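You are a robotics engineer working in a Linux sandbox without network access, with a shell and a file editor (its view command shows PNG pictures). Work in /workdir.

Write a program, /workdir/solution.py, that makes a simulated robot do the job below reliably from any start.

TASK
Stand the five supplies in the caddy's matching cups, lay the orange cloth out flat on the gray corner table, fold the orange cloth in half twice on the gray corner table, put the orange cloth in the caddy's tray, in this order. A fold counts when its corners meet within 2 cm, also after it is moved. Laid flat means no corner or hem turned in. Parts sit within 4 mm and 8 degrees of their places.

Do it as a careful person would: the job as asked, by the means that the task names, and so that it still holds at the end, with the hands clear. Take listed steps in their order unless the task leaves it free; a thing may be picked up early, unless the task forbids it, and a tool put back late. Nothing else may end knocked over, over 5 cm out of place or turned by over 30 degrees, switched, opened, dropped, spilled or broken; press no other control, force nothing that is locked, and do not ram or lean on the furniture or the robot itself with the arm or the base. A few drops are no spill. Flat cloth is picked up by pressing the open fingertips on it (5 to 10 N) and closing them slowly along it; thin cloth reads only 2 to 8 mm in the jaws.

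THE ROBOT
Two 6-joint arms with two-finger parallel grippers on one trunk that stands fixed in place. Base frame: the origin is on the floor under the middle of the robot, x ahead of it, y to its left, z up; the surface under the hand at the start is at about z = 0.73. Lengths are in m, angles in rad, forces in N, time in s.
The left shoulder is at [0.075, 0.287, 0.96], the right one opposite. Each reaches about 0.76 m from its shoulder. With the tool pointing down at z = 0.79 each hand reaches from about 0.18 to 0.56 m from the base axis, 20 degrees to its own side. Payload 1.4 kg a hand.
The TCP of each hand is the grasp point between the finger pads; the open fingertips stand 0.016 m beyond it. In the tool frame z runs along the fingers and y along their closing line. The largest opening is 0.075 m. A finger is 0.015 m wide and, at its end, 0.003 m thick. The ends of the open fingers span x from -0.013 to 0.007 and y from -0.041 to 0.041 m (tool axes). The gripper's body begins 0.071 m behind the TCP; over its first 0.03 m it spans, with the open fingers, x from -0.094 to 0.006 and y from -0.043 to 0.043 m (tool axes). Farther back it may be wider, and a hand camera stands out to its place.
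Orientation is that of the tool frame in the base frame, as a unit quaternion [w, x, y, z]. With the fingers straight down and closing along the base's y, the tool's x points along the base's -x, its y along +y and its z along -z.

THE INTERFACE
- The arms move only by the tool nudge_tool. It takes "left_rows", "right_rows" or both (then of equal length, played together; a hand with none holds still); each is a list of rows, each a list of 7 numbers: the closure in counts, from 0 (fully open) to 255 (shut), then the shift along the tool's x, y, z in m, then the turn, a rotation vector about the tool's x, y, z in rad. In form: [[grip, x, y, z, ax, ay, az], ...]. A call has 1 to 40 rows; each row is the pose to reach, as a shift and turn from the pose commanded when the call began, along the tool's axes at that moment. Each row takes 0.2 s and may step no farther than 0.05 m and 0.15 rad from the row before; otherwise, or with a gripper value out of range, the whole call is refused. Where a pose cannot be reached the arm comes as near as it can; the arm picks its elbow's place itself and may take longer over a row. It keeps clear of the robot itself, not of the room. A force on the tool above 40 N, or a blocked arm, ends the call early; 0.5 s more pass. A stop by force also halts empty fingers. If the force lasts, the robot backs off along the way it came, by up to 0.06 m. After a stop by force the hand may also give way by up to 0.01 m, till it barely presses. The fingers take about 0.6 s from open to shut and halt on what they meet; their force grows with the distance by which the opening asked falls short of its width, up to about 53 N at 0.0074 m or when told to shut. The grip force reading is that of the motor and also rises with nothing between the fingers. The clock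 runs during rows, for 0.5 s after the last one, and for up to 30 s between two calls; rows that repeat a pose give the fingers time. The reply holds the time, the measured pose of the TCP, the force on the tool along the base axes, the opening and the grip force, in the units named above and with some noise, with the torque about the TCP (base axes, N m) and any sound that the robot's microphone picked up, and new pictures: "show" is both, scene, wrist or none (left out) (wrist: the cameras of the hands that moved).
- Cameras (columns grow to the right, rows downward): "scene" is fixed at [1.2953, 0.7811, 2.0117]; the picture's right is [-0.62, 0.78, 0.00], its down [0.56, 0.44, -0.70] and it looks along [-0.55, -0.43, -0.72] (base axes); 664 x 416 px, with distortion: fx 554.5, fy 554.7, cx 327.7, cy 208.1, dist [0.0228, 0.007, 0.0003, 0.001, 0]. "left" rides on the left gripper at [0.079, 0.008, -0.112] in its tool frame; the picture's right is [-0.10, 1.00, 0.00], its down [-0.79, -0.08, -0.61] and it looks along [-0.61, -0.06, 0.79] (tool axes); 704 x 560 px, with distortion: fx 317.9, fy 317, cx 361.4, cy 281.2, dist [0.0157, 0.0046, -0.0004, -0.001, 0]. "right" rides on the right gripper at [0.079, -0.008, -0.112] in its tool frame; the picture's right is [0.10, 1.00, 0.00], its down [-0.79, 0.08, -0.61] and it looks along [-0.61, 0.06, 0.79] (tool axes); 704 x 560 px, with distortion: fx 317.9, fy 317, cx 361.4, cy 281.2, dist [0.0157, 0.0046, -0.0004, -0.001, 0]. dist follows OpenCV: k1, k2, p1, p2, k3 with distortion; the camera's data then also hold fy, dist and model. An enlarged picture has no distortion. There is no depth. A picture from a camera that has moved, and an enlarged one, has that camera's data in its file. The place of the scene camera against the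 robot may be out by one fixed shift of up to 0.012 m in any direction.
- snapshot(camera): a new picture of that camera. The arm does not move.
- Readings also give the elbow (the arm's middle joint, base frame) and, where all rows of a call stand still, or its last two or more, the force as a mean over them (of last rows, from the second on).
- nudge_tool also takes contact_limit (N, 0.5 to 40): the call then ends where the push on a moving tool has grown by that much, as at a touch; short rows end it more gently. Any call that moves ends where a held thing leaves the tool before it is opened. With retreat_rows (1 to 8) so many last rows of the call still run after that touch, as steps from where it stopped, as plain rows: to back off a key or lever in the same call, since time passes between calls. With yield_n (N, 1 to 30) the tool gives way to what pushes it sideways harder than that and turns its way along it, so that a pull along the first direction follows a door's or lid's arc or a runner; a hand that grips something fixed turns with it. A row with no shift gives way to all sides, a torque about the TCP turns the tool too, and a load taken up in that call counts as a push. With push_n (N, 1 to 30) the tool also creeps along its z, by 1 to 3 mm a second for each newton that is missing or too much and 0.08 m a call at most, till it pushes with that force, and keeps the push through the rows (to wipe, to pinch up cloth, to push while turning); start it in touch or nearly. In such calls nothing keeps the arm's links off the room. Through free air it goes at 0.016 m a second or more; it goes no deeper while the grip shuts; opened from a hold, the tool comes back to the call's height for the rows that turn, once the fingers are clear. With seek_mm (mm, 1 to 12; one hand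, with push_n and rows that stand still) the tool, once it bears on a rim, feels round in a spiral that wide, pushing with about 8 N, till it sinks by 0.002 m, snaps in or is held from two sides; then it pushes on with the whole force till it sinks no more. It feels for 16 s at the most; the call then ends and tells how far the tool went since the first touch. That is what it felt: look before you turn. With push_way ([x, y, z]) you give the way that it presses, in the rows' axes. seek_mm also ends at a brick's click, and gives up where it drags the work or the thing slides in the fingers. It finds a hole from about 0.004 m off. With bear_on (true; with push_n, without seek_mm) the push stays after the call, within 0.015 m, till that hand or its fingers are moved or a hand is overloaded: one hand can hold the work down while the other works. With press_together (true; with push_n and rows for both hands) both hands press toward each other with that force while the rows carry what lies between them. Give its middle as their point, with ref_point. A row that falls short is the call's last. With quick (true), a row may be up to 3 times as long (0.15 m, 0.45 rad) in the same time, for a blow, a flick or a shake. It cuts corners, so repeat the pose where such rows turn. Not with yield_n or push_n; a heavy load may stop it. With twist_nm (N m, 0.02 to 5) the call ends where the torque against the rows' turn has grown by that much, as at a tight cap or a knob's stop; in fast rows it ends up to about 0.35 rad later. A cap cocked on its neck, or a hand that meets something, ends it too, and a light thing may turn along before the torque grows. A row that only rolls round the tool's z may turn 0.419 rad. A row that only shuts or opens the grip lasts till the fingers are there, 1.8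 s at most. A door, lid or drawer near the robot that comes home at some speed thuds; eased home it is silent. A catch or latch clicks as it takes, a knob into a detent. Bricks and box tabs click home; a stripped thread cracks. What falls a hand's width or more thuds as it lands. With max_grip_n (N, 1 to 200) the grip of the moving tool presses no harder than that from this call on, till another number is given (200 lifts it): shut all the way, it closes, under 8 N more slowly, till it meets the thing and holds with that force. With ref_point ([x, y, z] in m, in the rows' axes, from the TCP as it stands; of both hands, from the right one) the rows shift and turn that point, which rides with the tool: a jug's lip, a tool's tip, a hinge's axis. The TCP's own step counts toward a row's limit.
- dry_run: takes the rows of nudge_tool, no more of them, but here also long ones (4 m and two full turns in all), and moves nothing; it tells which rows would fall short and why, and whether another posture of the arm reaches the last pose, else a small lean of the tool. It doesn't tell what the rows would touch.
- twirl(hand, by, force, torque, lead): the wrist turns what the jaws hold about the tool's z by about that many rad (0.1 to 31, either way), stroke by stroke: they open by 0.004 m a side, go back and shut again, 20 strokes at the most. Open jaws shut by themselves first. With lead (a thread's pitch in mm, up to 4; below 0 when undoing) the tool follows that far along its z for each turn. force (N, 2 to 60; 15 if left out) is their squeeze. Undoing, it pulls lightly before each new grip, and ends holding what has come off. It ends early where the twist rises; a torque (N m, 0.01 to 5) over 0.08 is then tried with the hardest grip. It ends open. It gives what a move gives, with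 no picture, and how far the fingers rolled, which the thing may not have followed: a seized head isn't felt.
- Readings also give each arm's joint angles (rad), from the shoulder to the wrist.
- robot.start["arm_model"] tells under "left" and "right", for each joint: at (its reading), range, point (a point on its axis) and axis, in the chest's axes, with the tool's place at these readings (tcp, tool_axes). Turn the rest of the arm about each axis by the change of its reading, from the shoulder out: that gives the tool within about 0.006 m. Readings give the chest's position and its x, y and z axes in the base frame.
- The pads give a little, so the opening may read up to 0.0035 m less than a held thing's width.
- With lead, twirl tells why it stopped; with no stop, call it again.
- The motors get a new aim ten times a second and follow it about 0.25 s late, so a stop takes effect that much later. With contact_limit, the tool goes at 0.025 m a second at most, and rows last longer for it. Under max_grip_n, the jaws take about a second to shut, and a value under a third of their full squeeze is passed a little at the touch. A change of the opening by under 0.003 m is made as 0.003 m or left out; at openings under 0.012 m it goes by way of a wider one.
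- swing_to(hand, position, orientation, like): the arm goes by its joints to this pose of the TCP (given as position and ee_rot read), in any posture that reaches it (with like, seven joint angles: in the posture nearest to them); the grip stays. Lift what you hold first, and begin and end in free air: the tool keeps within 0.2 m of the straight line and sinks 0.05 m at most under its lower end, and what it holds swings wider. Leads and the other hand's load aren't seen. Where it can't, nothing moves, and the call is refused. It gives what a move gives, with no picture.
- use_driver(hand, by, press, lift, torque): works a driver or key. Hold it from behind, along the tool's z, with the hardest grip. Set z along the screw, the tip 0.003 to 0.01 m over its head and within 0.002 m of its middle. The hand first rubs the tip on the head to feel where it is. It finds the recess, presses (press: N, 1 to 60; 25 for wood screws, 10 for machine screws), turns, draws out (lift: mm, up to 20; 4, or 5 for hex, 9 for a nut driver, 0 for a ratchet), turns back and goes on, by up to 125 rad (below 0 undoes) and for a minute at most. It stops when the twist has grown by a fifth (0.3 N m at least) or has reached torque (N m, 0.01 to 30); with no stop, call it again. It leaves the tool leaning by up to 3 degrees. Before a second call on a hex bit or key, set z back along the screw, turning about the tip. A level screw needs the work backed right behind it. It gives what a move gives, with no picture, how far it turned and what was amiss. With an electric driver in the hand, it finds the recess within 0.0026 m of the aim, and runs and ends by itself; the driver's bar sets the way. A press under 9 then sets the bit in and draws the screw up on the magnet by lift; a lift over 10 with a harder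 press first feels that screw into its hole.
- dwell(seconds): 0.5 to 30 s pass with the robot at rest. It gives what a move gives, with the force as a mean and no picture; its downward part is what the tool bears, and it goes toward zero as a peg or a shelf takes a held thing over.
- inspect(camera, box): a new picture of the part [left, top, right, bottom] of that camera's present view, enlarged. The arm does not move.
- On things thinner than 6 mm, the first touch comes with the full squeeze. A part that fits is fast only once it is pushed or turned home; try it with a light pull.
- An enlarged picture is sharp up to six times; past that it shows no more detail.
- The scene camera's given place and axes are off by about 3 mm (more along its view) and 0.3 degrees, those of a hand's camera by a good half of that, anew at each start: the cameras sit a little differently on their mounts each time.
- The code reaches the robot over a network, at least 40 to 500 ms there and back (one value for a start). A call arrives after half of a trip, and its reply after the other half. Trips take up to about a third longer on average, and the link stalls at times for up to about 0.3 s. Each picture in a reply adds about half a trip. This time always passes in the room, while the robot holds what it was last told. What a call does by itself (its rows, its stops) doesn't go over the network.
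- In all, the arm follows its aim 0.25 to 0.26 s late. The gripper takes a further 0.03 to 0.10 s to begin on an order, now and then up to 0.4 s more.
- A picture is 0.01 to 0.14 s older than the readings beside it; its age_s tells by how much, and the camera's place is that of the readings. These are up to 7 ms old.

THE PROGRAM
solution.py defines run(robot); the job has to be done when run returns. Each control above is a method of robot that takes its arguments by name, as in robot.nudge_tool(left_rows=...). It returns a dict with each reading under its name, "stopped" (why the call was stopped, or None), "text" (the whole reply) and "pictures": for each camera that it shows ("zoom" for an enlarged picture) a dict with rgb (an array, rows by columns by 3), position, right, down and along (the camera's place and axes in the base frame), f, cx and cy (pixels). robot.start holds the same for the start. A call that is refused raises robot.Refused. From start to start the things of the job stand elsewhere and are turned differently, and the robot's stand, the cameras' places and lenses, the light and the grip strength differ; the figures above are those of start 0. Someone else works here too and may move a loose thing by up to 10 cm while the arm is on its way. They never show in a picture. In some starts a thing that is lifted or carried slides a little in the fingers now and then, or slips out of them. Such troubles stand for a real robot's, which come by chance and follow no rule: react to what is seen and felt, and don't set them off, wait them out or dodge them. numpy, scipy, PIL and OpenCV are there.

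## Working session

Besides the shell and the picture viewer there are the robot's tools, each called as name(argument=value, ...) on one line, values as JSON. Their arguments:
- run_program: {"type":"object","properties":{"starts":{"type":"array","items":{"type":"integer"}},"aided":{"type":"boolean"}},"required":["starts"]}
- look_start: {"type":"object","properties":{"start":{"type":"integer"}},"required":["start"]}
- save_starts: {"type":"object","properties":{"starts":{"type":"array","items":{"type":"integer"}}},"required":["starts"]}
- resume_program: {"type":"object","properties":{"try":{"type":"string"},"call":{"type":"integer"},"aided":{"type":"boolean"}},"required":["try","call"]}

Start 0 reads:
t: 0.0
left_position: [0.2628, 0.0788, 0.9998]
left_ee_rot: [0.004, 0.001, 1.0, 0.003]
left_wrist_force: [-0.2, 0.7, 0.1]
left_ft_torque: [0.0, -0.03, -0.01]
left_width: 0.075
left_finger_force: 0.1
left_joint angles: [0.735, 0.229, 0.0, 1.491, 1.421, 1.58, 0.733]
left_elbow: [0.119, 0.2469, 1.217]
right_position: [0.2508, -0.4726, 1.0091]
right_ee_rot: [-0.002, 0.003, 1.0, -0.006]
right_wrist_force: [1.2, -0.6, 0.0]
right_ft_torque: [0.01, 0.04, -0.03]
right_width: 0.075
right_finger_force: 0.0
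right_joint angles: [-0.628, 0.073, 0.0, 1.634, 1.429, 1.583, -0.623]
right_elbow: [0.0918, -0.3232, 1.223]
chest position: [-0.0001, -0.0002, 0.9601]
chest axes: [[1.0, 0.0, 0.0], [0.0, 1.0, 0.0], [0.0, 0.0, 1.0]]
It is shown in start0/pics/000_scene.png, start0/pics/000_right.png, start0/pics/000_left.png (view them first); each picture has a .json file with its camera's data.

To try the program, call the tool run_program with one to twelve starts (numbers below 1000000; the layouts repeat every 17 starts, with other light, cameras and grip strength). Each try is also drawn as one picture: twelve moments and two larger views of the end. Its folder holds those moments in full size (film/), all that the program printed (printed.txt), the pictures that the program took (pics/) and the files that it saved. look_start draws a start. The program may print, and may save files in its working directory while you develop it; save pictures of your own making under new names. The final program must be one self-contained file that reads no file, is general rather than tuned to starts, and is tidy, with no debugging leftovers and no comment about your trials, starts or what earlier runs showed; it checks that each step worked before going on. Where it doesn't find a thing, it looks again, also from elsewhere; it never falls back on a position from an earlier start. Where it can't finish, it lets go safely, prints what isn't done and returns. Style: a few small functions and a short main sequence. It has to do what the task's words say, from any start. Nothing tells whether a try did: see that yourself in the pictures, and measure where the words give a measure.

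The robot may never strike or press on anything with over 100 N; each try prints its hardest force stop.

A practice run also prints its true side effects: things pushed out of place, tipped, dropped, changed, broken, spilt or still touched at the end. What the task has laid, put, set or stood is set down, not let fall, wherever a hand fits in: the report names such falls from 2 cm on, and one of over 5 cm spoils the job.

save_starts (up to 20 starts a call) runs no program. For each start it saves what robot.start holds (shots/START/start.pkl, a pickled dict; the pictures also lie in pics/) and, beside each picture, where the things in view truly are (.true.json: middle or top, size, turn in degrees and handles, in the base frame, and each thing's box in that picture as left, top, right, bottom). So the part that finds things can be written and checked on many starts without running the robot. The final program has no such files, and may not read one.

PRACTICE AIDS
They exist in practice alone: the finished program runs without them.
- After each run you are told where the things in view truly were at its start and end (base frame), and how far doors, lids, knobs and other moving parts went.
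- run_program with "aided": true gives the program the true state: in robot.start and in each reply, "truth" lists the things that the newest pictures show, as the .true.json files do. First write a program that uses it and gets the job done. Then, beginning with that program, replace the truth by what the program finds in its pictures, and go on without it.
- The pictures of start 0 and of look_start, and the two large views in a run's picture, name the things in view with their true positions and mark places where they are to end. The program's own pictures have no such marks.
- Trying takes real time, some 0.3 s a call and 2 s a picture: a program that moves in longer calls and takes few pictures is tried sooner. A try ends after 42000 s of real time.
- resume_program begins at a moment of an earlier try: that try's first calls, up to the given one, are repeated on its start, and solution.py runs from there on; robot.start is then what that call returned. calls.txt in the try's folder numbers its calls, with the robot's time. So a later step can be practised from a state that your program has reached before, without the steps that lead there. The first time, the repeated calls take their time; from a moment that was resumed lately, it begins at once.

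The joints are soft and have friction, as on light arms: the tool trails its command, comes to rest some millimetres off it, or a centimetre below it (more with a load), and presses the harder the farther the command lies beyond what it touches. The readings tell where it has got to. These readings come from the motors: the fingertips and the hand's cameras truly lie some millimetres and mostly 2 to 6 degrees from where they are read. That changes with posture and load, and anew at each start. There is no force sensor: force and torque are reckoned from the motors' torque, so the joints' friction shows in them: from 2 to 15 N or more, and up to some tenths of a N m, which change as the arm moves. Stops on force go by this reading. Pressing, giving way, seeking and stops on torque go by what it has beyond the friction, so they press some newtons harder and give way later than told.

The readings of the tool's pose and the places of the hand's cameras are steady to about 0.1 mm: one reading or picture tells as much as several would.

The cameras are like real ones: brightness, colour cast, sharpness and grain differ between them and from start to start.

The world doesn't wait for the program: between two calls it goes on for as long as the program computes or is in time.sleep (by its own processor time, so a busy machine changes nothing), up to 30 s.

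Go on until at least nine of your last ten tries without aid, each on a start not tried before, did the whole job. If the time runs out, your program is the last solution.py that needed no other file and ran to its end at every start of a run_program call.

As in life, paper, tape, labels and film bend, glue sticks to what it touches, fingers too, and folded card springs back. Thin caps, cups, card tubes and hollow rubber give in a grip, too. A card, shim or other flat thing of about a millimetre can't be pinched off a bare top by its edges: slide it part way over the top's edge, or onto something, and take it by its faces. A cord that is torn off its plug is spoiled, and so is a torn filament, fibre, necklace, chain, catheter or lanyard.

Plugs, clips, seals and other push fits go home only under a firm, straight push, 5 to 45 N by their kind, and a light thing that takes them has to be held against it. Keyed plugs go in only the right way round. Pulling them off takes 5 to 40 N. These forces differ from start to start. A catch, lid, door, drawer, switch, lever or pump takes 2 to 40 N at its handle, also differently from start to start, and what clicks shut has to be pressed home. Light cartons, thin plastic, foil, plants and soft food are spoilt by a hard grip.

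```bash
cd /workdir; ls -laR . | head -50; cat start0/pics/*.json; nproc; free -g; python3 -V; pip list 2>/dev/null
```

```text
.:
total 16
drwxr-xr-x  4 agent agent 4096 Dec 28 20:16 .
drwxr-xr-x 22 root  root  4096 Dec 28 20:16 ..
drwxr-xr-x  2 agent agent 4096 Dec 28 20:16 pics
drwxr-xr-x  3 agent agent 4096 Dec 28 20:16 start0

./pics:
total 8
drwxr-xr-x 2 agent agent 4096 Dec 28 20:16 .
drwxr-xr-x 4 agent agent 4096 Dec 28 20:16 ..

./start0:
total 12
drwxr-xr-x 3 agent agent 4096 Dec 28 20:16 .
drwxr-xr-x 4 agent agent 4096 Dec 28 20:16 ..
drwxr-xr-x 2 agent agent 4096 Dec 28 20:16 pics

./start0/pics:
total 1440
drwxr-xr-x 2 agent agent   4096 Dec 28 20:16 .
drwxr-xr-x 3 agent agent   4096 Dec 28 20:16 ..
-rw-r--r-- 1 agent agent    273 Jan  1  1970 000_left.json
-rw-r--r-- 1 agent agent 460854 Jan  1  1970 000_left.png
-rw-r--r-- 1 agent agent    277 Jan  1  1970 000_right.json
-rw-r--r-- 1 agent agent 559404 Jan  1  1970 000_right.png
-rw-r--r-- 1 agent agent    273 Jan  1  1970 000_scene.json
-rw-r--r-- 1 agent agent 428913 Jan  1  1970 000_scene.png
{"position": [0.1837, 0.0861, 1.1117], "right": [0.1002, 0.995, 0.005], "down": [0.7821, -0.0818, 0.6177], "along": [0.6151, -0.0579, -0.7864], "f": 317.9, "cx": 361.4, "cy": 281.2, "fy": 317.0, "dist": [0.0157, 0.0046, -0.0004, -0.001, 0], "model": "radial", "age_s": 0.1}{"position": [0.1728, -0.4783, 1.1219], "right": [-0.0917, 0.9957, -0.0127], "down": [0.7893, 0.0805, 0.6087], "along": [0.607, 0.0458, -0.7933], "f": 317.9, "cx": 361.4, "cy": 281.2, "fy": 317.0, "dist": [0.0157, 0.0046, -0.0004, -0.001, 0], "model": "radial", "age_s": 0.081}{"position": [1.2953, 0.7811, 2.0117], "right": [-0.6211, 0.7838, 0.0], "down": [0.5611, 0.4446, -0.6982], "along": [-0.5472, -0.4336, -0.7159], "f": 554.5, "cx": 327.7, "cy":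 208.1, "fy": 554.7, "dist": [0.0228, 0.007, 0.0003, 0.001, 0], "model": "radial", "age_s": 0.092}2
               total        used        free      shared  buff/cache   available
Mem:               3           0           3           0           0           3
Swap:              0           0           0
Python 3.13.15
```

View /workdir/start0/pics/000_scene.png

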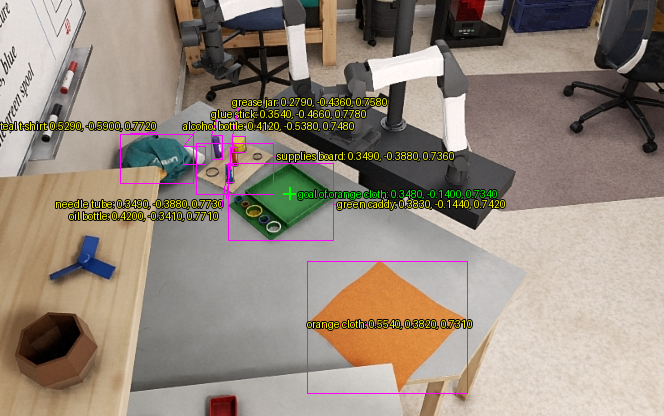

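View /workdir/start0/pics/000_right.png

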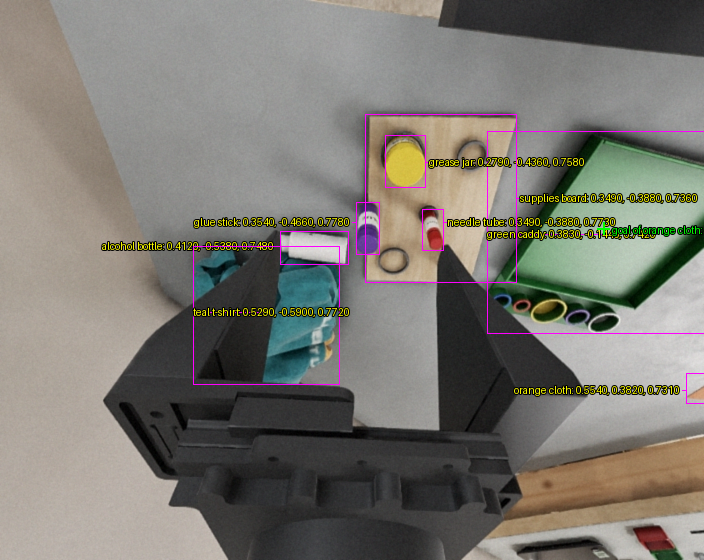

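View /workdir/start0/pics/000_left.png

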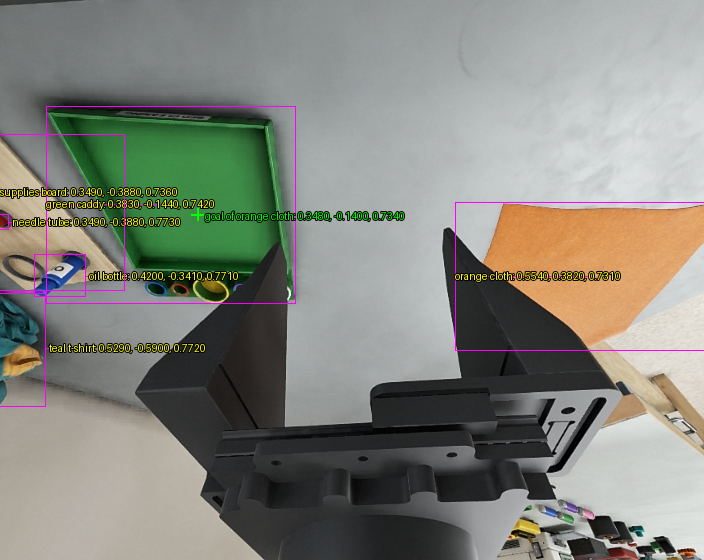

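save_starts(starts=[0,1,2,3,4,5,6,7,8,9,10,11,12,13,14,15,16])

```text
shots/0: start.pkl, pics/000_scene.true.json, pics/000_right.true.json, pics/000_left.true.json
shots/1: start.pkl, pics/000_scene.true.json, pics/000_right.true.json, pics/000_left.true.json
shots/2: start.pkl, pics/000_scene.true.json, pics/000_right.true.json, pics/000_left.true.json
shots/3: start.pkl, pics/000_scene.true.json, pics/000_right.true.json, pics/000_left.true.json
shots/4: start.pkl, pics/000_scene.true.json, pics/000_right.true.json, pics/000_left.true.json
shots/5: start.pkl, pics/000_scene.true.json, pics/000_right.true.json, pics/000_left.true.json
shots/6: start.pkl, pics/000_scene.true.json, pics/000_right.true.json, pics/000_left.true.json
shots/7: start.pkl, pics/000_scene.true.json, pics/000_right.true.json, pics/000_left.true.json
shots/8: start.pkl, pics/000_scene.true.json, pics/000_right.true.json, pics/000_left.true.json
shots/9: start.pkl, pics/000_scene.true.json, pics/000_right.true.json, pics/000_left.true.json
shots/10: start.pkl, pics/000_scene.true.json, pics/000_right.true.json, pics/000_left.true.json
shots/11: start.pkl, pics/000_scene.true.json, pics/000_right.true.json, pics/000_left.true.json
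shots/12: start.pkl, pics/000_scene.true.json, pics/000_right.true.json, pics/000_left.true.json
shots/13: start.pkl, pics/000_scene.true.json, pics/000_right.true.json, pics/000_left.true.json
shots/14: start.pkl, pics/000_scene.true.json, pics/000_right.true.json, pics/000_left.true.json
shots/15: start.pkl, pics/000_scene.true.json, pics/000_right.true.json, pics/000_left.true.json
shots/16: start.pkl, pics/000_scene.true.json, pics/000_right.true.json, pics/000_left.true.json
```

```bash
cd /workdir; ls -R shots/0; cat shots/0/pics/*.true.json; python3 -c "
import pickle,numpy as np
s=pickle.load(open('shots/0/start.pkl','rb'))
for k,v in s.items():
    if k=='pictures':
        for c,p in v.items(): print(c,{a:(b if a!='rgb' else b.shape) for a,b in p.items()})
    else: print(k,repr(v))
import scipy,cv2,PIL
print(np.__version__,scipy.__version__,cv2.__version__,PIL.__version__)
"
```

```text
shots/0:
pics
start.pkl

shots/0/pics:
000_left.json
000_left.png
000_left.true.json
000_right.json
000_right.png
000_right.true.json
000_scene.json
000_scene.png
000_scene.true.json
{"time_s": 0.0, "things": [{"name": "green caddy", "centre": [0.383, -0.144, 0.742], "size": [0.214, 0.27, 0.024], "yaw": -97.0, "tilt": 0, "foot_top_z": [0.73, 0.754], "box": [46, 106, 295, 303]}, {"name": "alcohol bottle", "centre": [0.412, -0.538, 0.748], "size": [0.036, 0.036, 0.095], "yaw": -1.0, "tilt": 90, "foot_top_z": [0.723, 0.773]}, {"name": "glue stick", "centre": [0.354, -0.466, 0.778], "size": [0.025, 0.025, 0.085], "yaw": -104.0, "tilt": 0, "foot_top_z": [0.736, 0.821]}, {"name": "grease jar", "centre": [0.279, -0.436, 0.758], "size": [0.042, 0.042, 0.045], "yaw": -84.0, "tilt": 0, "foot_top_z": [0.736, 0.781]}, {"name": "needle tube", "centre": [0.349, -0.388, 0.773], "size": [0.016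, 0.016, 0.075], "yaw": -84.0, "tilt": 0, "foot_top_z": [0.736, 0.811], "box": [-2, 214, 8, 229]}, {"name": "oil bottle", "centre": [0.42, -0.341, 0.771], "size": [0.021, 0.021, 0.07], "yaw": -84.0, "tilt": 0, "foot_top_z": [0.736, 0.806], "box": [34, 254, 85, 296]}, {"name": "orange cloth", "centre": [0.554, 0.382, 0.731], "corners": [[0.387, 0.249, 0.731], [0.689, 0.22, 0.731], [0.709, 0.519, 0.714], [0.41, 0.551, 0.731]], "top_z": 0.732, "own_corners": [[0.41, 0.551, 0.731], [0.387, 0.249, 0.731], [0.689, 0.22, 0.731], [0.709, 0.519, 0.714]], "lies_open": 1.0, "box": [455, 202, 723, 350]}, {"name": "gray corner table", "top": [0.456, -0.085, 0.73], "size": [1.0, 0.58], "yaw": -90.0}, {"name": "caddy's tray", "top": [0.348, -0.14, 0.734], "size": [0.206, 0.192], "yaw": -97.0}, {"name": "supplies board", "centre": [0.349, -0.388, 0.736], "size": [0.16, 0.23, 0.012], "yaw": -84.0, "tilt": 0, "foot_top_z": [0.73, 0.742], "box": [-4, 134, 124, 290]}, {"name": "teal t-shirt", "centre": [0.529, -0.59, 0.772], "corners": [[0.443, -0.692, 0.777], [0.613, -0.693, 0.732], [0.61, -0.511, 0.768], [0.427, -0.523, 0.731]], "top_z": 0.855, "own_corners": [[0.434, -0.6, 0.732], [0.55, -0.577, 0.731], [0.434, -0.664, 0.74], [0.452, -0.527, 0.733]], "lies_open": 0.11, "neck": [0.613, -0.642, 0.74], "box": [-3, 293, 45, 406]}]}{"time_s": 0.0, "things": [{"name": "green caddy", "centre": [0.383, -0.144, 0.742], "size": [0.214, 0.27, 0.024], "yaw": -97.0, "tilt": 0, "foot_top_z": [0.73, 0.754], "box": [487, 131, 724, 333]}, {"name": "alcohol bottle", "centre": [0.412, -0.538, 0.748], "size": [0.036, 0.036, 0.095], "yaw": -1.0, "tilt": 90, "foot_top_z": [0.723, 0.773], "box": [280, 231, 348, 264]}, {"name": "glue stick", "centre": [0.354, -0.466, 0.778], "size": [0.025, 0.025, 0.085], "yaw":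 -104.0, "tilt": 0, "foot_top_z": [0.736, 0.821], "box": [356, 202, 379, 254]}, {"name": "grease jar", "centre": [0.279, -0.436, 0.758], "size": [0.042, 0.042, 0.045], "yaw": -84.0, "tilt": 0, "foot_top_z": [0.736, 0.781], "box": [385, 135, 425, 187]}, {"name": "needle tube", "centre": [0.349, -0.388, 0.773], "size": [0.016, 0.016, 0.075], "yaw": -84.0, "tilt": 0, "foot_top_z": [0.736, 0.811], "box": [422, 209, 443, 250]}, {"name": "oil bottle", "centre": [0.42, -0.341, 0.771], "size": [0.021, 0.021, 0.07], "yaw": -84.0, "tilt": 0, "foot_top_z": [0.736, 0.806]}, {"name": "orange cloth", "centre": [0.554, 0.382, 0.731], "corners": [[0.387, 0.249, 0.731], [0.689, 0.22, 0.731], [0.709, 0.519, 0.714], [0.41, 0.551, 0.731]], "top_z": 0.732, "own_corners": [[0.41, 0.551, 0.731], [0.387, 0.249, 0.731], [0.689, 0.22, 0.731], [0.709, 0.519, 0.714]], "lies_open": 1.0, "box": [686, 373, 723, 403]}, {"name": "gray corner table", "top": [0.456, -0.085, 0.73], "size": [1.0, 0.58], "yaw": -90.0}, {"name": "caddy's tray", "top": [0.348, -0.14, 0.734], "size": [0.206, 0.192], "yaw": -97.0}, {"name": "supplies board", "centre": [0.349, -0.388, 0.736], "size": [0.16, 0.23, 0.012], "yaw": -84.0, "tilt": 0, "foot_top_z": [0.73, 0.742], "box": [365, 114, 516, 282]}, {"name": "teal t-shirt", "centre": [0.529, -0.59, 0.772], "corners": [[0.443, -0.692, 0.777], [0.613, -0.693, 0.732], [0.61, -0.511, 0.768], [0.427, -0.523, 0.731]], "top_z": 0.855, "own_corners": [[0.434, -0.6, 0.732], [0.55, -0.577, 0.731], [0.434, -0.664, 0.74], [0.452, -0.527, 0.733]], "lies_open": 0.11, "neck": [0.613, -0.642, 0.74], "box": [193, 246, 339, 384]}]}{"time_s": 0.0, "things": [{"name": "green caddy", "centre": [0.383, -0.144, 0.742], "size": [0.214, 0.27, 0.024], "yaw": -97.0, "tilt": 0, "foot_top_z": [0.73, 0.754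], "box": [228, 163, 333, 240]}, {"name": "alcohol bottle", "centre": [0.412, -0.538, 0.748], "size": [0.036, 0.036, 0.095], "yaw": -1.0, "tilt": 90, "foot_top_z": [0.723, 0.773], "box": [183, 146, 205, 164]}, {"name": "glue stick", "centre": [0.354, -0.466, 0.778], "size": [0.025, 0.025, 0.085], "yaw": -104.0, "tilt": 0, "foot_top_z": [0.736, 0.821], "box": [211, 135, 222, 159]}, {"name": "grease jar", "centre": [0.279, -0.436, 0.758], "size": [0.042, 0.042, 0.045], "yaw": -84.0, "tilt": 0, "foot_top_z": [0.736, 0.781], "box": [232, 136, 245, 152]}, {"name": "needle tube", "centre": [0.349, -0.388, 0.773], "size": [0.016, 0.016, 0.075], "yaw": -84.0, "tilt": 0, "foot_top_z": [0.736, 0.811], "box": [230, 147, 237, 165]}, {"name": "oil bottle", "centre": [0.42, -0.341, 0.771], "size": [0.021, 0.021, 0.07], "yaw": -84.0, "tilt": 0, "foot_top_z": [0.736, 0.806], "box": [225, 164, 233, 182]}, {"name": "orange cloth", "centre": [0.554, 0.382, 0.731], "corners": [[0.387, 0.249, 0.731], [0.689, 0.22, 0.731], [0.709, 0.519, 0.714], [0.41, 0.551, 0.731]], "top_z": 0.732, "own_corners": [[0.41, 0.551, 0.731], [0.387, 0.249, 0.731], [0.689, 0.22, 0.731], [0.709, 0.519, 0.714]], "lies_open": 1.0, "box": [307, 261, 467, 393]}, {"name": "gray corner table", "top": [0.456, -0.085, 0.73], "size": [1.0, 0.58], "yaw": -90.0}, {"name": "caddy's tray", "top": [0.348, -0.14, 0.734], "size": [0.206, 0.192], "yaw": -97.0}, {"name": "supplies board", "centre": [0.349, -0.388, 0.736], "size": [0.16, 0.23, 0.012], "yaw": -84.0, "tilt": 0, "foot_top_z": [0.73, 0.742], "box": [196, 143, 273, 194]}, {"name": "teal t-shirt", "centre": [0.529, -0.59, 0.772], "corners": [[0.443, -0.692, 0.777], [0.613, -0.693, 0.732], [0.61, -0.511, 0.768], [0.427, -0.523, 0.731]], "top_z": 0.855, "own_corners": [[0.434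, -0.6, 0.732], [0.55, -0.577, 0.731], [0.434, -0.664, 0.74], [0.452, -0.527, 0.733]], "lies_open": 0.11, "neck": [0.613, -0.642, 0.74], "box": [120, 134, 193, 183]}]}stopped None
text 't: 0.0\nleft_position: [0.2628, 0.0788, 0.9998]\nleft_ee_rot: [0.004, 0.001, 1.0, 0.003]\nleft_wrist_force: [-0.2, 0.7, 0.1]\nleft_ft_torque: [0.0, -0.03, -0.01]\nleft_width: 0.075\nleft_finger_force: 0.1\nleft_joint angles: [0.735, 0.229, 0.0, 1.491, 1.421, 1.58, 0.733]\nleft_elbow: [0.119, 0.2469, 1.217]\nright_position: [0.2508, -0.4726, 1.0091]\nright_ee_rot: [-0.002, 0.003, 1.0, -0.006]\nright_wrist_force: [1.2, -0.6, 0.0]\nright_ft_torque: [0.01, 0.04, -0.03]\nright_width: 0.075\nright_finger_force: 0.0\nright_joint angles: [-0.628, 0.073, 0.0, 1.634, 1.429, 1.583, -0.623]\nright_elbow: [0.0918, -0.3232, 1.223]\nchest position: [-0.0001, -0.0002, 0.9601]\nchest axes: [[1.0, 0.0, 0.0], [0.0, 1.0, 0.0], [0.0, 0.0, 1.0]]'
t 0.0
left_position [0.2628, 0.0788, 0.9998]
left_ee_rot [0.004, 0.001, 1.0, 0.003]
left_wrist_force [-0.2, 0.7, 0.1]
left_ft_torque [0.0, -0.03, -0.01]
left_width 0.075
left_finger_force 0.1
left_joint angles [0.735, 0.229, 0.0, 1.491, 1.421, 1.58, 0.733]
left_elbow [0.119, 0.2469, 1.217]
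right_position [0.2508, -0.4726, 1.0091]
right_ee_rot [-0.002, 0.003, 1.0, -0.006]
right_wrist_force [1.2, -0.6, 0.0]
right_ft_torque [0.01, 0.04, -0.03]
right_width 0.075
right_finger_force 0.0
right_joint angles [-0.628, 0.073, 0.0, 1.634, 1.429, 1.583, -0.623]
right_elbow [0.0918, -0.3232, 1.223]
chest position [-0.0001, -0.0002, 0.9601]
chest axes [[1.0, 0.0, 0.0], [0.0, 1.0, 0.0], [0.0, 0.0, 1.0]]
scene {'position': array([1.2953, 0.7811, 2.0117]), 'right': array([-0.6211,  0.7838,  0.    ]), 'down': array([ 0.5611,  0.4446, -0.6982]), 'along': array([-0.5472, -0.4336, -0.7159]), 'f': 554.5, 'cx': 327.7, 'cy': 208.1, 'fy': 554.7, 'dist': array([0.0228, 0.007 , 0.0003, 0.001 , 0.    ]), 'model': 'radial', 'age_s': 0.092, 'rgb': (416, 664, 3)}
right {'position': array([ 0.1728, -0.4783,  1.1219]), 'right': array([-0.0917,  0.9957, -0.0127]), 'down': array([0.7893, 0.0805, 0.6087]), 'along': array([ 0.607 ,  0.0458, -0.7933]), 'f': 317.9, 'cx': 361.4, 'cy': 281.2, 'fy': 317.0, 'dist': array([ 0.0157,  0.0046, -0.0004, -0.001 ,  0.    ]), 'model': 'radial', 'age_s': 0.081, 'rgb': (560, 704, 3)}
left {'position': array([0.1837, 0.0861, 1.1117]), 'right': array([0.1002, 0.995 , 0.005 ]), 'down': array([ 0.7821, -0.0818,  0.6177]), 'along': array([ 0.6151, -0.0579, -0.7864]), 'f': 317.9, 'cx': 361.4, 'cy': 281.2, 'fy': 317.0, 'dist': array([ 0.0157,  0.0046, -0.0004, -0.001 ,  0.    ]), 'model': 'radial', 'age_s': 0.1, 'rgb': (560, 704, 3)}
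arm_model {'left': {'at': [0.73548, 0.22794, 0.0, 1.49051, 1.4207, 1.5797, 0.73286], 'range': [[-2.58309, 3.01942], [-1.53589, 2.05949], [0.0, 0.0], [0.03491, 3.05433], [-1.53589, 1.53589], [0.03491, 3.10669], [-2.05949, 2.05949]], 'point': [[0.06, 0.3, -0.0409], [0.0748, 0.2866, 0.0], [0.0748, 0.2866, 0.0], [0.1191, 0.2465, 0.2572], [0.3053, 0.078, 0.2804], [0.3348, 0.0514, 0.2065], [0.3057, 0.0781, 0.1711]], 'axis': [[0.0, 0.0, -1.0], [0.6709, 0.7415, 0.0], [0.0, 0.0, 0.0], [0.6709, 0.7415, 0.0], [0.6709, 0.7415, 0.0], [0.7415, -0.6709, 0.0024], [-0.0077, -0.005, 1.0]], 'slides': [False, False, False, False, False, False, False], 'tcp': [0.2627, 0.0789, 0.0398], 'tool_axes': [[-1.0, 0.0025, -0.0077], [0.0025, 1.0, 0.005], [0.0077, 0.005, -1.0]]}, 'right': {'at': [-0.62797, 0.07383, 0.0, 1.63363, 1.4296, 1.58249, -0.62256], 'range': [[-2.58309, 3.01942], [-1.53589, 2.05949], [0.0, 0.0], [0.03491, 3.05433], [-1.53589, 1.53589], [0.03491, 3.10669], [-2.05949, 2.05949]], 'point': [[0.06, -0.3, -0.0409], [0.0762, -0.3117, 0.0], [0.0762, -0.3117, 0.0], [0.0919, -0.3232, 0.2633], [0.295, -0.4706, 0.2894], [0.3272, -0.494, 0.2156], [0.2951, -0.4712, 0.1801]], 'axis': [[0.0, 0.0, 1.0], [0.5876, 0.8092, 0.0], [0.0, 0.0, 0.0], [0.5876, 0.8092, 0.0], [0.5876, 0.8092, 0.0], [-0.8092, 0.5876, -0.0047], [-0.0031, -0.0123, -0.9999]], 'slides': [False, False, False, False, False, False, False], 'tcp': [0.2507, -0.4726, 0.0492], 'tool_axes': [[-1.0, 0.0054, 0.003], [0.0054, 0.9999, -0.0123], [-0.0031, -0.0123, -0.9999]]}}
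2.3.5 1.16.1 4.12.0 12.3.0
```

```bash
cd /workdir; mkdir -p dev; cat > dev/sheet.py <<'E'
import sys,cv2,numpy as np
def sheet(files,out,cols=3,scale=1.0,labels=None):
    ims=[cv2.imread(f) if isinstance(f,str) else f for f in files]
    ims=[cv2.resize(i,None,fx=scale,fy=scale,interpolation=cv2.INTER_AREA if scale<1 else cv2.INTER_CUBIC) for i in ims]
    h=max(i.shape[0] for i in ims);w=max(i.shape[1] for i in ims)
    rows=(len(ims)+cols-1)//cols
    o=np.zeros((rows*h,cols*w,3),np.uint8)
    for k,i in enumerate(ims):
        i=i.copy()
        lab=labels[k] if labels else (files[k] if isinstance(files[k],str) else str(k))
        cv2.putText(i,lab[-40:],(4,14),0,0.45,(0,0,0),3);cv2.putText(i,lab[-40:],(4,14),0,0.45,(0,255,255),1)
        o[k//cols*h:k//cols*h+i.shape[0],k%cols*w:k%cols*w+i.shape[1]]=i
    cv2.imwrite(out,o)
if __name__=='__main__':
    sheet(sys.argv[4:],sys.argv[1],int(sys.argv[2]),float(sys.argv[3]))
E
python3 dev/sheet.py dev/s1.png 3 1 shots/{0,1,2,3,4,5,6,7,8}/pics/000_scene.png
python3 dev/sheet.py dev/s2.png 3 1 shots/{9,10,11,12,13,14,15,16}/pics/000_scene.png
python3 - <<'E'
import json,glob,pickle
for s in range(17):
    d={}
    for c in ['scene','left','right']:
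        for t in json.load(open(f'shots/{s}/pics/000_{c}.true.json'))['things']: d[t['name']]=t
    st=pickle.load(open(f'shots/{s}/start.pkl','rb'))
    print('==',s,st['left_position'],st['right_position'],st['chest position'],st['pictures']['scene']['position'])
    for n,t in d.items():
        if 'corners' in t: print('  ',n,t['centre'],t['own_corners'] if 'cloth' in n else '',t['top_z'],t['lies_open'])
        elif n!="caddy's tray": print('  ',n,t.get('centre',t.get('top')),t['size'],t['yaw'],t.get('tilt') or '')
E
```

```text
== 0 [0.2628, 0.0788, 0.9998] [0.2508, -0.4726, 1.0091] [-0.0001, -0.0002, 0.9601] [1.2953 0.7811 2.0117]
   green caddy [0.383, -0.144, 0.742] [0.214, 0.27, 0.024] -97.0 
   alcohol bottle [0.412, -0.538, 0.748] [0.036, 0.036, 0.095] -1.0 90
   glue stick [0.354, -0.466, 0.778] [0.025, 0.025, 0.085] -104.0 
   grease jar [0.279, -0.436, 0.758] [0.042, 0.042, 0.045] -84.0 
   needle tube [0.349, -0.388, 0.773] [0.016, 0.016, 0.075] -84.0 
   oil bottle [0.42, -0.341, 0.771] [0.021, 0.021, 0.07] -84.0 
   orange cloth [0.554, 0.382, 0.731] [[0.41, 0.551, 0.731], [0.387, 0.249, 0.731], [0.689, 0.22, 0.731], [0.709, 0.519, 0.714]] 0.732 1.0
   gray corner table [0.456, -0.085, 0.73] [1.0, 0.58] -90.0 
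   supplies board [0.349, -0.388, 0.736] [0.16, 0.23, 0.012] -84.0 
   teal t-shirt [0.529, -0.59, 0.772]  0.855 0.11
== 1 [0.3187, 0.0872, 0.9462] [0.2867, -0.5661, 0.947] [0.0, -0.0001, 0.9599] [1.1101 0.8141 1.546 ]
   green caddy [0.437, -0.204, 0.742] [0.214, 0.27, 0.024] -76.0 
   alcohol bottle [0.362, -0.483, 0.783] [0.036, 0.036, 0.095] -87.0 
   glue stick [0.363, -0.407, 0.778] [0.025, 0.025, 0.085] -93.0 
   grease jar [0.413, -0.549, 0.756] [0.042, 0.042, 0.045] -146.0 9
   needle tube [0.436, -0.451, 0.773] [0.016, 0.016, 0.075] -93.0 
   oil bottle [0.513, -0.415, 0.771] [0.021, 0.021, 0.07] -93.0 
   orange cloth [0.563, 0.342, 0.731] [[0.365, 0.441, 0.731], [0.461, 0.155, 0.731], [0.751, 0.246, 0.731], [0.655, 0.532, 0.733]] 0.733 1.0
   gray corner table [0.526, -0.156, 0.73] [1.0, 0.58] -90.0 
   supplies board [0.436, -0.451, 0.736] [0.16, 0.23, 0.012] -93.0 
   teal t-shirt [0.6, -0.661, 0.772]  0.855 0.11
== 2 [0.274, 0.0107, 0.948] [0.2314, -0.6098, 0.9478] [0.0002, 0.0, 0.9599] [0.5871 0.7433 1.7617]
   green caddy [0.367, -0.24, 0.742] [0.214, 0.27, 0.024] -72.0 
   alcohol bottle [0.32, -0.617, 0.783] [0.036, 0.036, 0.095] 25.0 
   glue stick [0.296, -0.568, 0.778] [0.025, 0.025, 0.085] 34.0 
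   grease jar [0.224, -0.615, 0.756] [0.042, 0.042, 0.045] 144.0 11
   needle tube [0.34, -0.543, 0.773] [0.016, 0.016, 0.075] -102.0 
   oil bottle [0.422, -0.52, 0.771] [0.021, 0.021, 0.07] -102.0 
   orange cloth [0.479, 0.28, 0.731] [[0.323, 0.438, 0.731], [0.322, 0.136, 0.731], [0.626, 0.129, 0.731], [0.626, 0.431, 0.733]] 0.733 1.0
   gray corner table [0.456, -0.226, 0.73] [1.0, 0.58] -90.0 
   supplies board [0.34, -0.543, 0.736] [0.16, 0.23, 0.012] -102.0 
   teal t-shirt [0.529, -0.731, 0.772]  0.855 0.11
== 3 [0.2724, 0.0314, 0.9476] [0.199, -0.5168, 1.0242] [-0.0001, 0.0, 0.96] [0.9407 0.6308 1.7501]
   green caddy [0.33, -0.234, 0.742] [0.214, 0.27, 0.024] -78.0 
   alcohol bottle [0.491, -0.486, 0.748] [0.036, 0.036, 0.095] -91.0 90
   glue stick [0.31, -0.553, 0.778] [0.025, 0.025, 0.085] -151.0 
   grease jar [0.21, -0.584, 0.756] [0.042, 0.042, 0.045] 16.0 10
   needle tube [0.299, -0.495, 0.773] [0.016, 0.016, 0.075] -94.0 
   oil bottle [0.336, -0.634, 0.74] [0.021, 0.021, 0.07] -4.0 90
   orange cloth [0.435, 0.264, 0.731] [[0.356, 0.471, 0.731], [0.233, 0.195, 0.731], [0.508, 0.066, 0.731], [0.63, 0.342, 0.733]] 0.733 1.0
   gray corner table [0.42, -0.191, 0.73] [1.0, 0.58] -90.0 
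   supplies board [0.299, -0.495, 0.736] [0.16, 0.23, 0.012] -94.0 
   teal t-shirt [0.493, -0.696, 0.772]  0.855 0.11
== 4 [0.2563, 0.092, 1.0195] [0.249, -0.4756, 1.0108] [0.0001, -0.0, 0.9598] [0.9533 0.6703 1.824 ]
   green caddy [0.433, -0.077, 0.742] [0.214, 0.27, 0.024] -71.0 
   alcohol bottle [0.362, -0.584, 0.748] [0.036, 0.036, 0.095] 0.0 90
   glue stick [0.442, -0.556, 0.743] [0.025, 0.025, 0.085] -178.0 90
   grease jar [0.257, -0.513, 0.758] [0.042, 0.042, 0.045] 166.0 
   needle tube [0.36, -0.433, 0.773] [0.016, 0.016, 0.075] -87.0 
   oil bottle [0.433, -0.389, 0.771] [0.021, 0.021, 0.07] -87.0 
   orange cloth [0.574, 0.335, 0.731] [[0.425, 0.499, 0.731], [0.411, 0.197, 0.731], [0.714, 0.177, 0.731], [0.728, 0.479, 0.733]] 0.733 1.0
   gray corner table [0.491, -0.12, 0.73] [1.0, 0.58] -90.0 
   supplies board [0.361, -0.433, 0.736] [0.16, 0.23, 0.012] -87.0 
   teal t-shirt [0.564, -0.625, 0.772]  0.855 0.11
== 5 [0.2687, 0.0408, 0.9848] [0.233, -0.4966, 0.9932] [0.0001, -0.0001, 0.96] [0.6841 0.7441 1.8298]
   green caddy [0.367, -0.172, 0.742] [0.214, 0.27, 0.024] -87.0 
   alcohol bottle [0.51, -0.393, 0.748] [0.036, 0.036, 0.095] -82.0 90
   glue stick [0.253, -0.408, 0.778] [0.025, 0.025, 0.085] -87.0 
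   grease jar [0.258, -0.488, 0.758] [0.042, 0.042, 0.045] -87.0 
   needle tube [0.33, -0.444, 0.773] [0.016, 0.016, 0.075] -87.0 
   oil bottle [0.318, -0.507, 0.771] [0.021, 0.021, 0.07] 61.0 
   orange cloth [0.467, 0.307, 0.731] [[0.262, 0.392, 0.731], [0.379, 0.113, 0.731], [0.661, 0.224, 0.731], [0.545, 0.503, 0.733]] 0.733 1.0
   gray corner table [0.456, -0.156, 0.73] [1.0, 0.58] -90.0 
   supplies board [0.33, -0.444, 0.736] [0.16, 0.23, 0.012] -87.0 
   teal t-shirt [0.529, -0.661, 0.772]  0.855 0.11
== 6 [0.3098, 0.1227, 0.9465] [0.3132, -0.5414, 0.9474] [0.0, 0.0, 0.9598] [1.0542 0.7703 1.6604]
   green caddy [0.414, -0.076, 0.742] [0.214, 0.27, 0.024] -111.0 
   alcohol bottle [0.546, -0.496, 0.748] [0.036, 0.036, 0.095] 86.0 90
   glue stick [0.226, -0.506, 0.772] [0.025, 0.025, 0.085] -94.0 
   grease jar [0.313, -0.508, 0.757] [0.042, 0.042, 0.045] 144.0 15
   needle tube [0.361, -0.42, 0.773] [0.016, 0.016, 0.075] -90.0 
   oil bottle [0.436, -0.38, 0.771] [0.021, 0.021, 0.07] -90.0 
   orange cloth [0.576, 0.319, 0.731] [[0.451, 0.501, 0.731], [0.396, 0.204, 0.731], [0.694, 0.144, 0.731], [0.748, 0.441, 0.733]] 0.733 1.0
   gray corner table [0.491, -0.12, 0.73] [1.0, 0.58] -90.0 
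   supplies board [0.361, -0.42, 0.736] [0.16, 0.23, 0.012] -90.0 
   teal t-shirt [0.564, -0.625, 0.772]  0.855 0.11
== 7 [0.2695, 0.0523, 0.9467] [0.2368, -0.4909, 0.9878] [0.0001, -0.0, 0.9601] [1.096  0.2519 1.9365]
   green caddy [0.366, -0.118, 0.742] [0.214, 0.27, 0.024] -70.0 
   alcohol bottle [0.396, -0.557, 0.777] [0.036, 0.036, 0.095] -10.0 
   glue stick [0.458, -0.519, 0.778] [0.025, 0.025, 0.085] -8.0 
   grease jar [0.238, -0.557, 0.752] [0.042, 0.042, 0.045] 30.0 
   needle tube [0.364, -0.444, 0.773] [0.016, 0.016, 0.075] -102.0 
   oil bottle [0.344, -0.509, 0.771] [0.021, 0.021, 0.07] -2.0 
   orange cloth [0.465, 0.316, 0.731] [[0.301, 0.465, 0.731], [0.315, 0.163, 0.731], [0.619, 0.172, 0.731], [0.604, 0.474, 0.733]] 0.733 1.0
   gray corner table [0.456, -0.156, 0.73] [1.0, 0.58] -90.0 
   supplies board [0.364, -0.444, 0.736] [0.16, 0.23, 0.012] -102.0 
   teal t-shirt [0.529, -0.661, 0.772]  0.855 0.11
== 8 [0.3277, 0.0732, 0.9465] [0.2107, -0.5104, 1.0158] [0.0001, -0.0001, 0.9602] [1.3704 0.35   2.106 ]
   green caddy [0.349, -0.195, 0.742] [0.214, 0.27, 0.024] -96.0 
   alcohol bottle [0.386, -0.565, 0.783] [0.036, 0.036, 0.095] 32.0 
   glue stick [0.22, -0.447, 0.778] [0.025, 0.025, 0.085] -90.0 
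   grease jar [0.182, -0.56, 0.758] [0.042, 0.042, 0.045] 28.0 
   needle tube [0.295, -0.487, 0.773] [0.016, 0.016, 0.075] -90.0 
   oil bottle [0.295, -0.611, 0.74] [0.021, 0.021, 0.07] 4.0 90
   orange cloth [0.526, 0.305, 0.73] [[0.389, 0.48, 0.731], [0.354, 0.179, 0.731], [0.655, 0.138, 0.731], [0.662, 0.41, 0.674]] 0.733 1.0
   gray corner table [0.42, -0.191, 0.73] [1.0, 0.58] -90.0 
   supplies board [0.295, -0.487, 0.736] [0.16, 0.23, 0.012] -90.0 
   teal t-shirt [0.493, -0.696, 0.772]  0.855 0.11
== 9 [0.3163, 0.104, 0.9823] [0.2317, -0.5, 0.969] [-0.0002, 0.0001, 0.9599] [1.435  0.8464 1.7555]
   green caddy [0.37, -0.129, 0.742] [0.214, 0.27, 0.024] -68.0 
   alcohol bottle [0.528, -0.44, 0.748] [0.036, 0.036, 0.095] -96.0 90
   glue stick [0.202, -0.548, 0.772] [0.025, 0.025, 0.085] -51.0 
   grease jar [0.289, -0.539, 0.756] [0.042, 0.042, 0.045] -14.0 13
   needle tube [0.337, -0.444, 0.773] [0.016, 0.016, 0.075] -87.0 
   oil bottle [0.419, -0.56, 0.765] [0.021, 0.021, 0.07] -41.0 
   orange cloth [0.549, 0.335, 0.73] [[0.386, 0.485, 0.731], [0.4, 0.183, 0.731], [0.704, 0.192, 0.731], [0.672, 0.476, 0.689]] 0.733 1.0
   gray corner table [0.456, -0.156, 0.73] [1.0, 0.58] -90.0 
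   supplies board [0.337, -0.444, 0.736] [0.16, 0.23, 0.012] -87.0 
   teal t-shirt [0.529, -0.661, 0.772]  0.855 0.11
== 10 [0.2649, 0.0611, 0.9717] [0.2632, -0.5865, 0.9482] [-0.0001, 0.0, 0.96] [1.033  0.3191 1.9473]
   green caddy [0.381, -0.235, 0.742] [0.214, 0.27, 0.024] -94.0 
   alcohol bottle [0.399, -0.608, 0.748] [0.036, 0.036, 0.095] 179.0 90
   glue stick [0.19, -0.554, 0.772] [0.025, 0.025, 0.085] 122.0 
   grease jar [0.282, -0.534, 0.758] [0.042, 0.042, 0.045] 28.0 
   needle tube [0.325, -0.455, 0.773] [0.016, 0.016, 0.075] -90.0 
   oil bottle [0.452, -0.471, 0.765] [0.021, 0.021, 0.07] 20.0 
   orange cloth [0.47, 0.351, 0.731] [[0.298, 0.491, 0.731], [0.33, 0.19, 0.731], [0.633, 0.217, 0.731], [0.6, 0.517, 0.733]] 0.733 1.0
   gray corner table [0.456, -0.156, 0.73] [1.0, 0.58] -90.0 
   supplies board [0.325, -0.455, 0.736] [0.16, 0.23, 0.012] -90.0 
   teal t-shirt [0.529, -0.661, 0.772]  0.855 0.11
== 11 [0.2717, 0.0352, 0.9473] [0.3049, -0.2491, 1.0068] [0.0, 0.0001, 0.9601] [-0.0893 -1.1585  1.5509]
   green caddy [0.324, -0.187, 0.742] [0.214, 0.27, 0.024] -94.0 
   alcohol bottle [0.369, -0.512, 0.783] [0.036, 0.036, 0.095] -86.0 
   glue stick [0.241, -0.617, 0.743] [0.025, 0.025, 0.085] 4.0 90
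   grease jar [0.341, -0.571, 0.756] [0.042, 0.042, 0.045] -36.0 10
   needle tube [0.292, -0.477, 0.773] [0.016, 0.016, 0.075] -86.0 
   oil bottle [0.428, -0.473, 0.765] [0.021, 0.021, 0.07] 171.0 
   orange cloth [0.436, 0.296, 0.731] [[0.289, 0.461, 0.731], [0.272, 0.16, 0.731], [0.575, 0.137, 0.731], [0.591, 0.439, 0.733]] 0.733 1.0
   gray corner table [0.42, -0.191, 0.73] [1.0, 0.58] -90.0 
   supplies board [0.292, -0.477, 0.736] [0.16, 0.23, 0.012] -86.0 
== 12 [0.2686, 0.0453, 0.9474] [0.3106, -0.2443, 0.9827] [0.0, 0.0001, 0.96] [0.9467 0.7911 1.7001]
   green caddy [0.464, -0.186, 0.742] [0.214, 0.27, 0.024] -77.0 
   alcohol bottle [0.369, -0.441, 0.783] [0.036, 0.036, 0.095] -170.0 
   glue stick [0.429, -0.555, 0.778] [0.025, 0.025, 0.085] 1.0 
   grease jar [0.289, -0.508, 0.758] [0.042, 0.042, 0.045] 99.0 
   needle tube [0.414, -0.47, 0.773] [0.016, 0.016, 0.075] -107.0 
   oil bottle [0.358, -0.53, 0.771] [0.021, 0.021, 0.07] 106.0 
   orange cloth [0.534, 0.31, 0.731] [[0.38, 0.469, 0.731], [0.376, 0.167, 0.731], [0.679, 0.157, 0.731], [0.683, 0.459, 0.733]] 0.733 1.0
   gray corner table [0.526, -0.156, 0.73] [1.0, 0.58] -90.0 
   supplies board [0.414, -0.47, 0.736] [0.16, 0.23, 0.012] -107.0 
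== 13 [0.2737, -0.0131, 0.948] [0.1877, -0.5303, 0.9686] [-0.0001, 0.0001, 0.96] [1.1375 0.4739 1.7313]
   green caddy [0.367, -0.285, 0.742] [0.214, 0.27, 0.024] -89.0 
   alcohol bottle [0.394, -0.625, 0.777] [0.036, 0.036, 0.095] 161.0 
   glue stick [0.289, -0.628, 0.772] [0.025, 0.025, 0.085] 164.0 
   grease jar [0.463, -0.501, 0.758] [0.042, 0.042, 0.045] -62.0 
   needle tube [0.348, -0.511, 0.773] [0.016, 0.016, 0.075] -95.0 
   oil bottle [0.492, -0.6, 0.74] [0.021, 0.021, 0.07] 85.0 90
   orange cloth [0.539, 0.247, 0.731] [[0.405, 0.424, 0.731], [0.364, 0.125, 0.731], [0.664, 0.077, 0.731], [0.705, 0.376, 0.723]] 0.732 1.0
   gray corner table [0.456, -0.226, 0.73] [1.0, 0.58] -90.0 
   supplies board [0.348, -0.511, 0.736] [0.16, 0.23, 0.012] -95.0 
   teal t-shirt [0.529, -0.731, 0.772]  0.855 0.11
== 14 [0.2746, 0.0104, 0.948] [0.2093, -0.5118, 1.0214] [-0.0001, -0.0, 0.96] [1.0416 0.4746 1.8119]
   green caddy [0.348, -0.216, 0.742] [0.214, 0.27, 0.024] -102.0 
   alcohol bottle [0.397, -0.555, 0.783] [0.036, 0.036, 0.095] 135.0 
   glue stick [0.427, -0.509, 0.772] [0.025, 0.025, 0.085] 154.0 
   grease jar [0.197, -0.587, 0.756] [0.042, 0.042, 0.045] -108.0 10
   needle tube [0.29, -0.491, 0.773] [0.016, 0.016, 0.075] -90.0 
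   oil bottle [0.288, -0.569, 0.771] [0.021, 0.021, 0.07] -17.0 
   orange cloth [0.537, 0.281, 0.73] [[0.375, 0.432, 0.731], [0.387, 0.13, 0.731], [0.69, 0.136, 0.731], [0.66, 0.419, 0.685]] 0.733 1.0
   gray corner table [0.42, -0.191, 0.73] [1.0, 0.58] -90.0 
   supplies board [0.29, -0.491, 0.736] [0.16, 0.23, 0.012] -90.0 
   teal t-shirt [0.493, -0.696, 0.772]  0.855 0.11
== 15 [0.2673, 0.0629, 1.0041] [0.3326, -0.2093, 0.9458] [0.0001, -0.0001, 0.9601] [0.6437 1.0393 1.517 ]
   green caddy [0.416, -0.181, 0.742] [0.214, 0.27, 0.024] -91.0 
   alcohol bottle [0.561, -0.471, 0.748] [0.036, 0.036, 0.095] -87.0 90
   glue stick [0.414, -0.514, 0.772] [0.025, 0.025, 0.085] -124.0 
   grease jar [0.304, -0.504, 0.756] [0.042, 0.042, 0.045] 171.0 11
   needle tube [0.376, -0.409, 0.773] [0.016, 0.016, 0.075] -89.0 
   oil bottle [0.489, -0.403, 0.771] [0.021, 0.021, 0.07] -82.0 
   orange cloth [0.515, 0.392, 0.731] [[0.349, 0.539, 0.731], [0.368, 0.237, 0.731], [0.671, 0.25, 0.731], [0.652, 0.551, 0.733]] 0.733 1.0
   gray corner table [0.491, -0.12, 0.73] [1.0, 0.58] -90.0 
   supplies board [0.376, -0.409, 0.736] [0.16, 0.23, 0.012] -89.0 
== 16 [0.2607, 0.0779, 1.0066] [0.2525, -0.4716, 1.0129] [0.0, -0.0, 0.96] [1.0893 0.7574 1.7062]
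   green caddy [0.476, -0.137, 0.742] [0.214, 0.27, 0.024] -84.0 
   alcohol bottle [0.445, -0.456, 0.783] [0.036, 0.036, 0.095] 175.0 
   glue stick [0.274, -0.489, 0.772] [0.025, 0.025, 0.085] -22.0 
   grease jar [0.353, -0.423, 0.758] [0.042, 0.042, 0.045] -90.0 
   needle tube [0.428, -0.384, 0.773] [0.016, 0.016, 0.075] -90.0 
   oil bottle [0.53, -0.358, 0.771] [0.021, 0.021, 0.07] -135.0 
   orange cloth [0.539, 0.402, 0.731] [[0.35, 0.516, 0.731], [0.422, 0.223, 0.731], [0.718, 0.291, 0.731], [0.645, 0.584, 0.733]] 0.733 1.0
   gray corner table [0.526, -0.085, 0.73] [1.0, 0.58] -90.0 
   supplies board [0.428, -0.384, 0.736] [0.16, 0.23, 0.012] -90.0 
   teal t-shirt [0.6, -0.59, 0.772]  0.855 0.11
```

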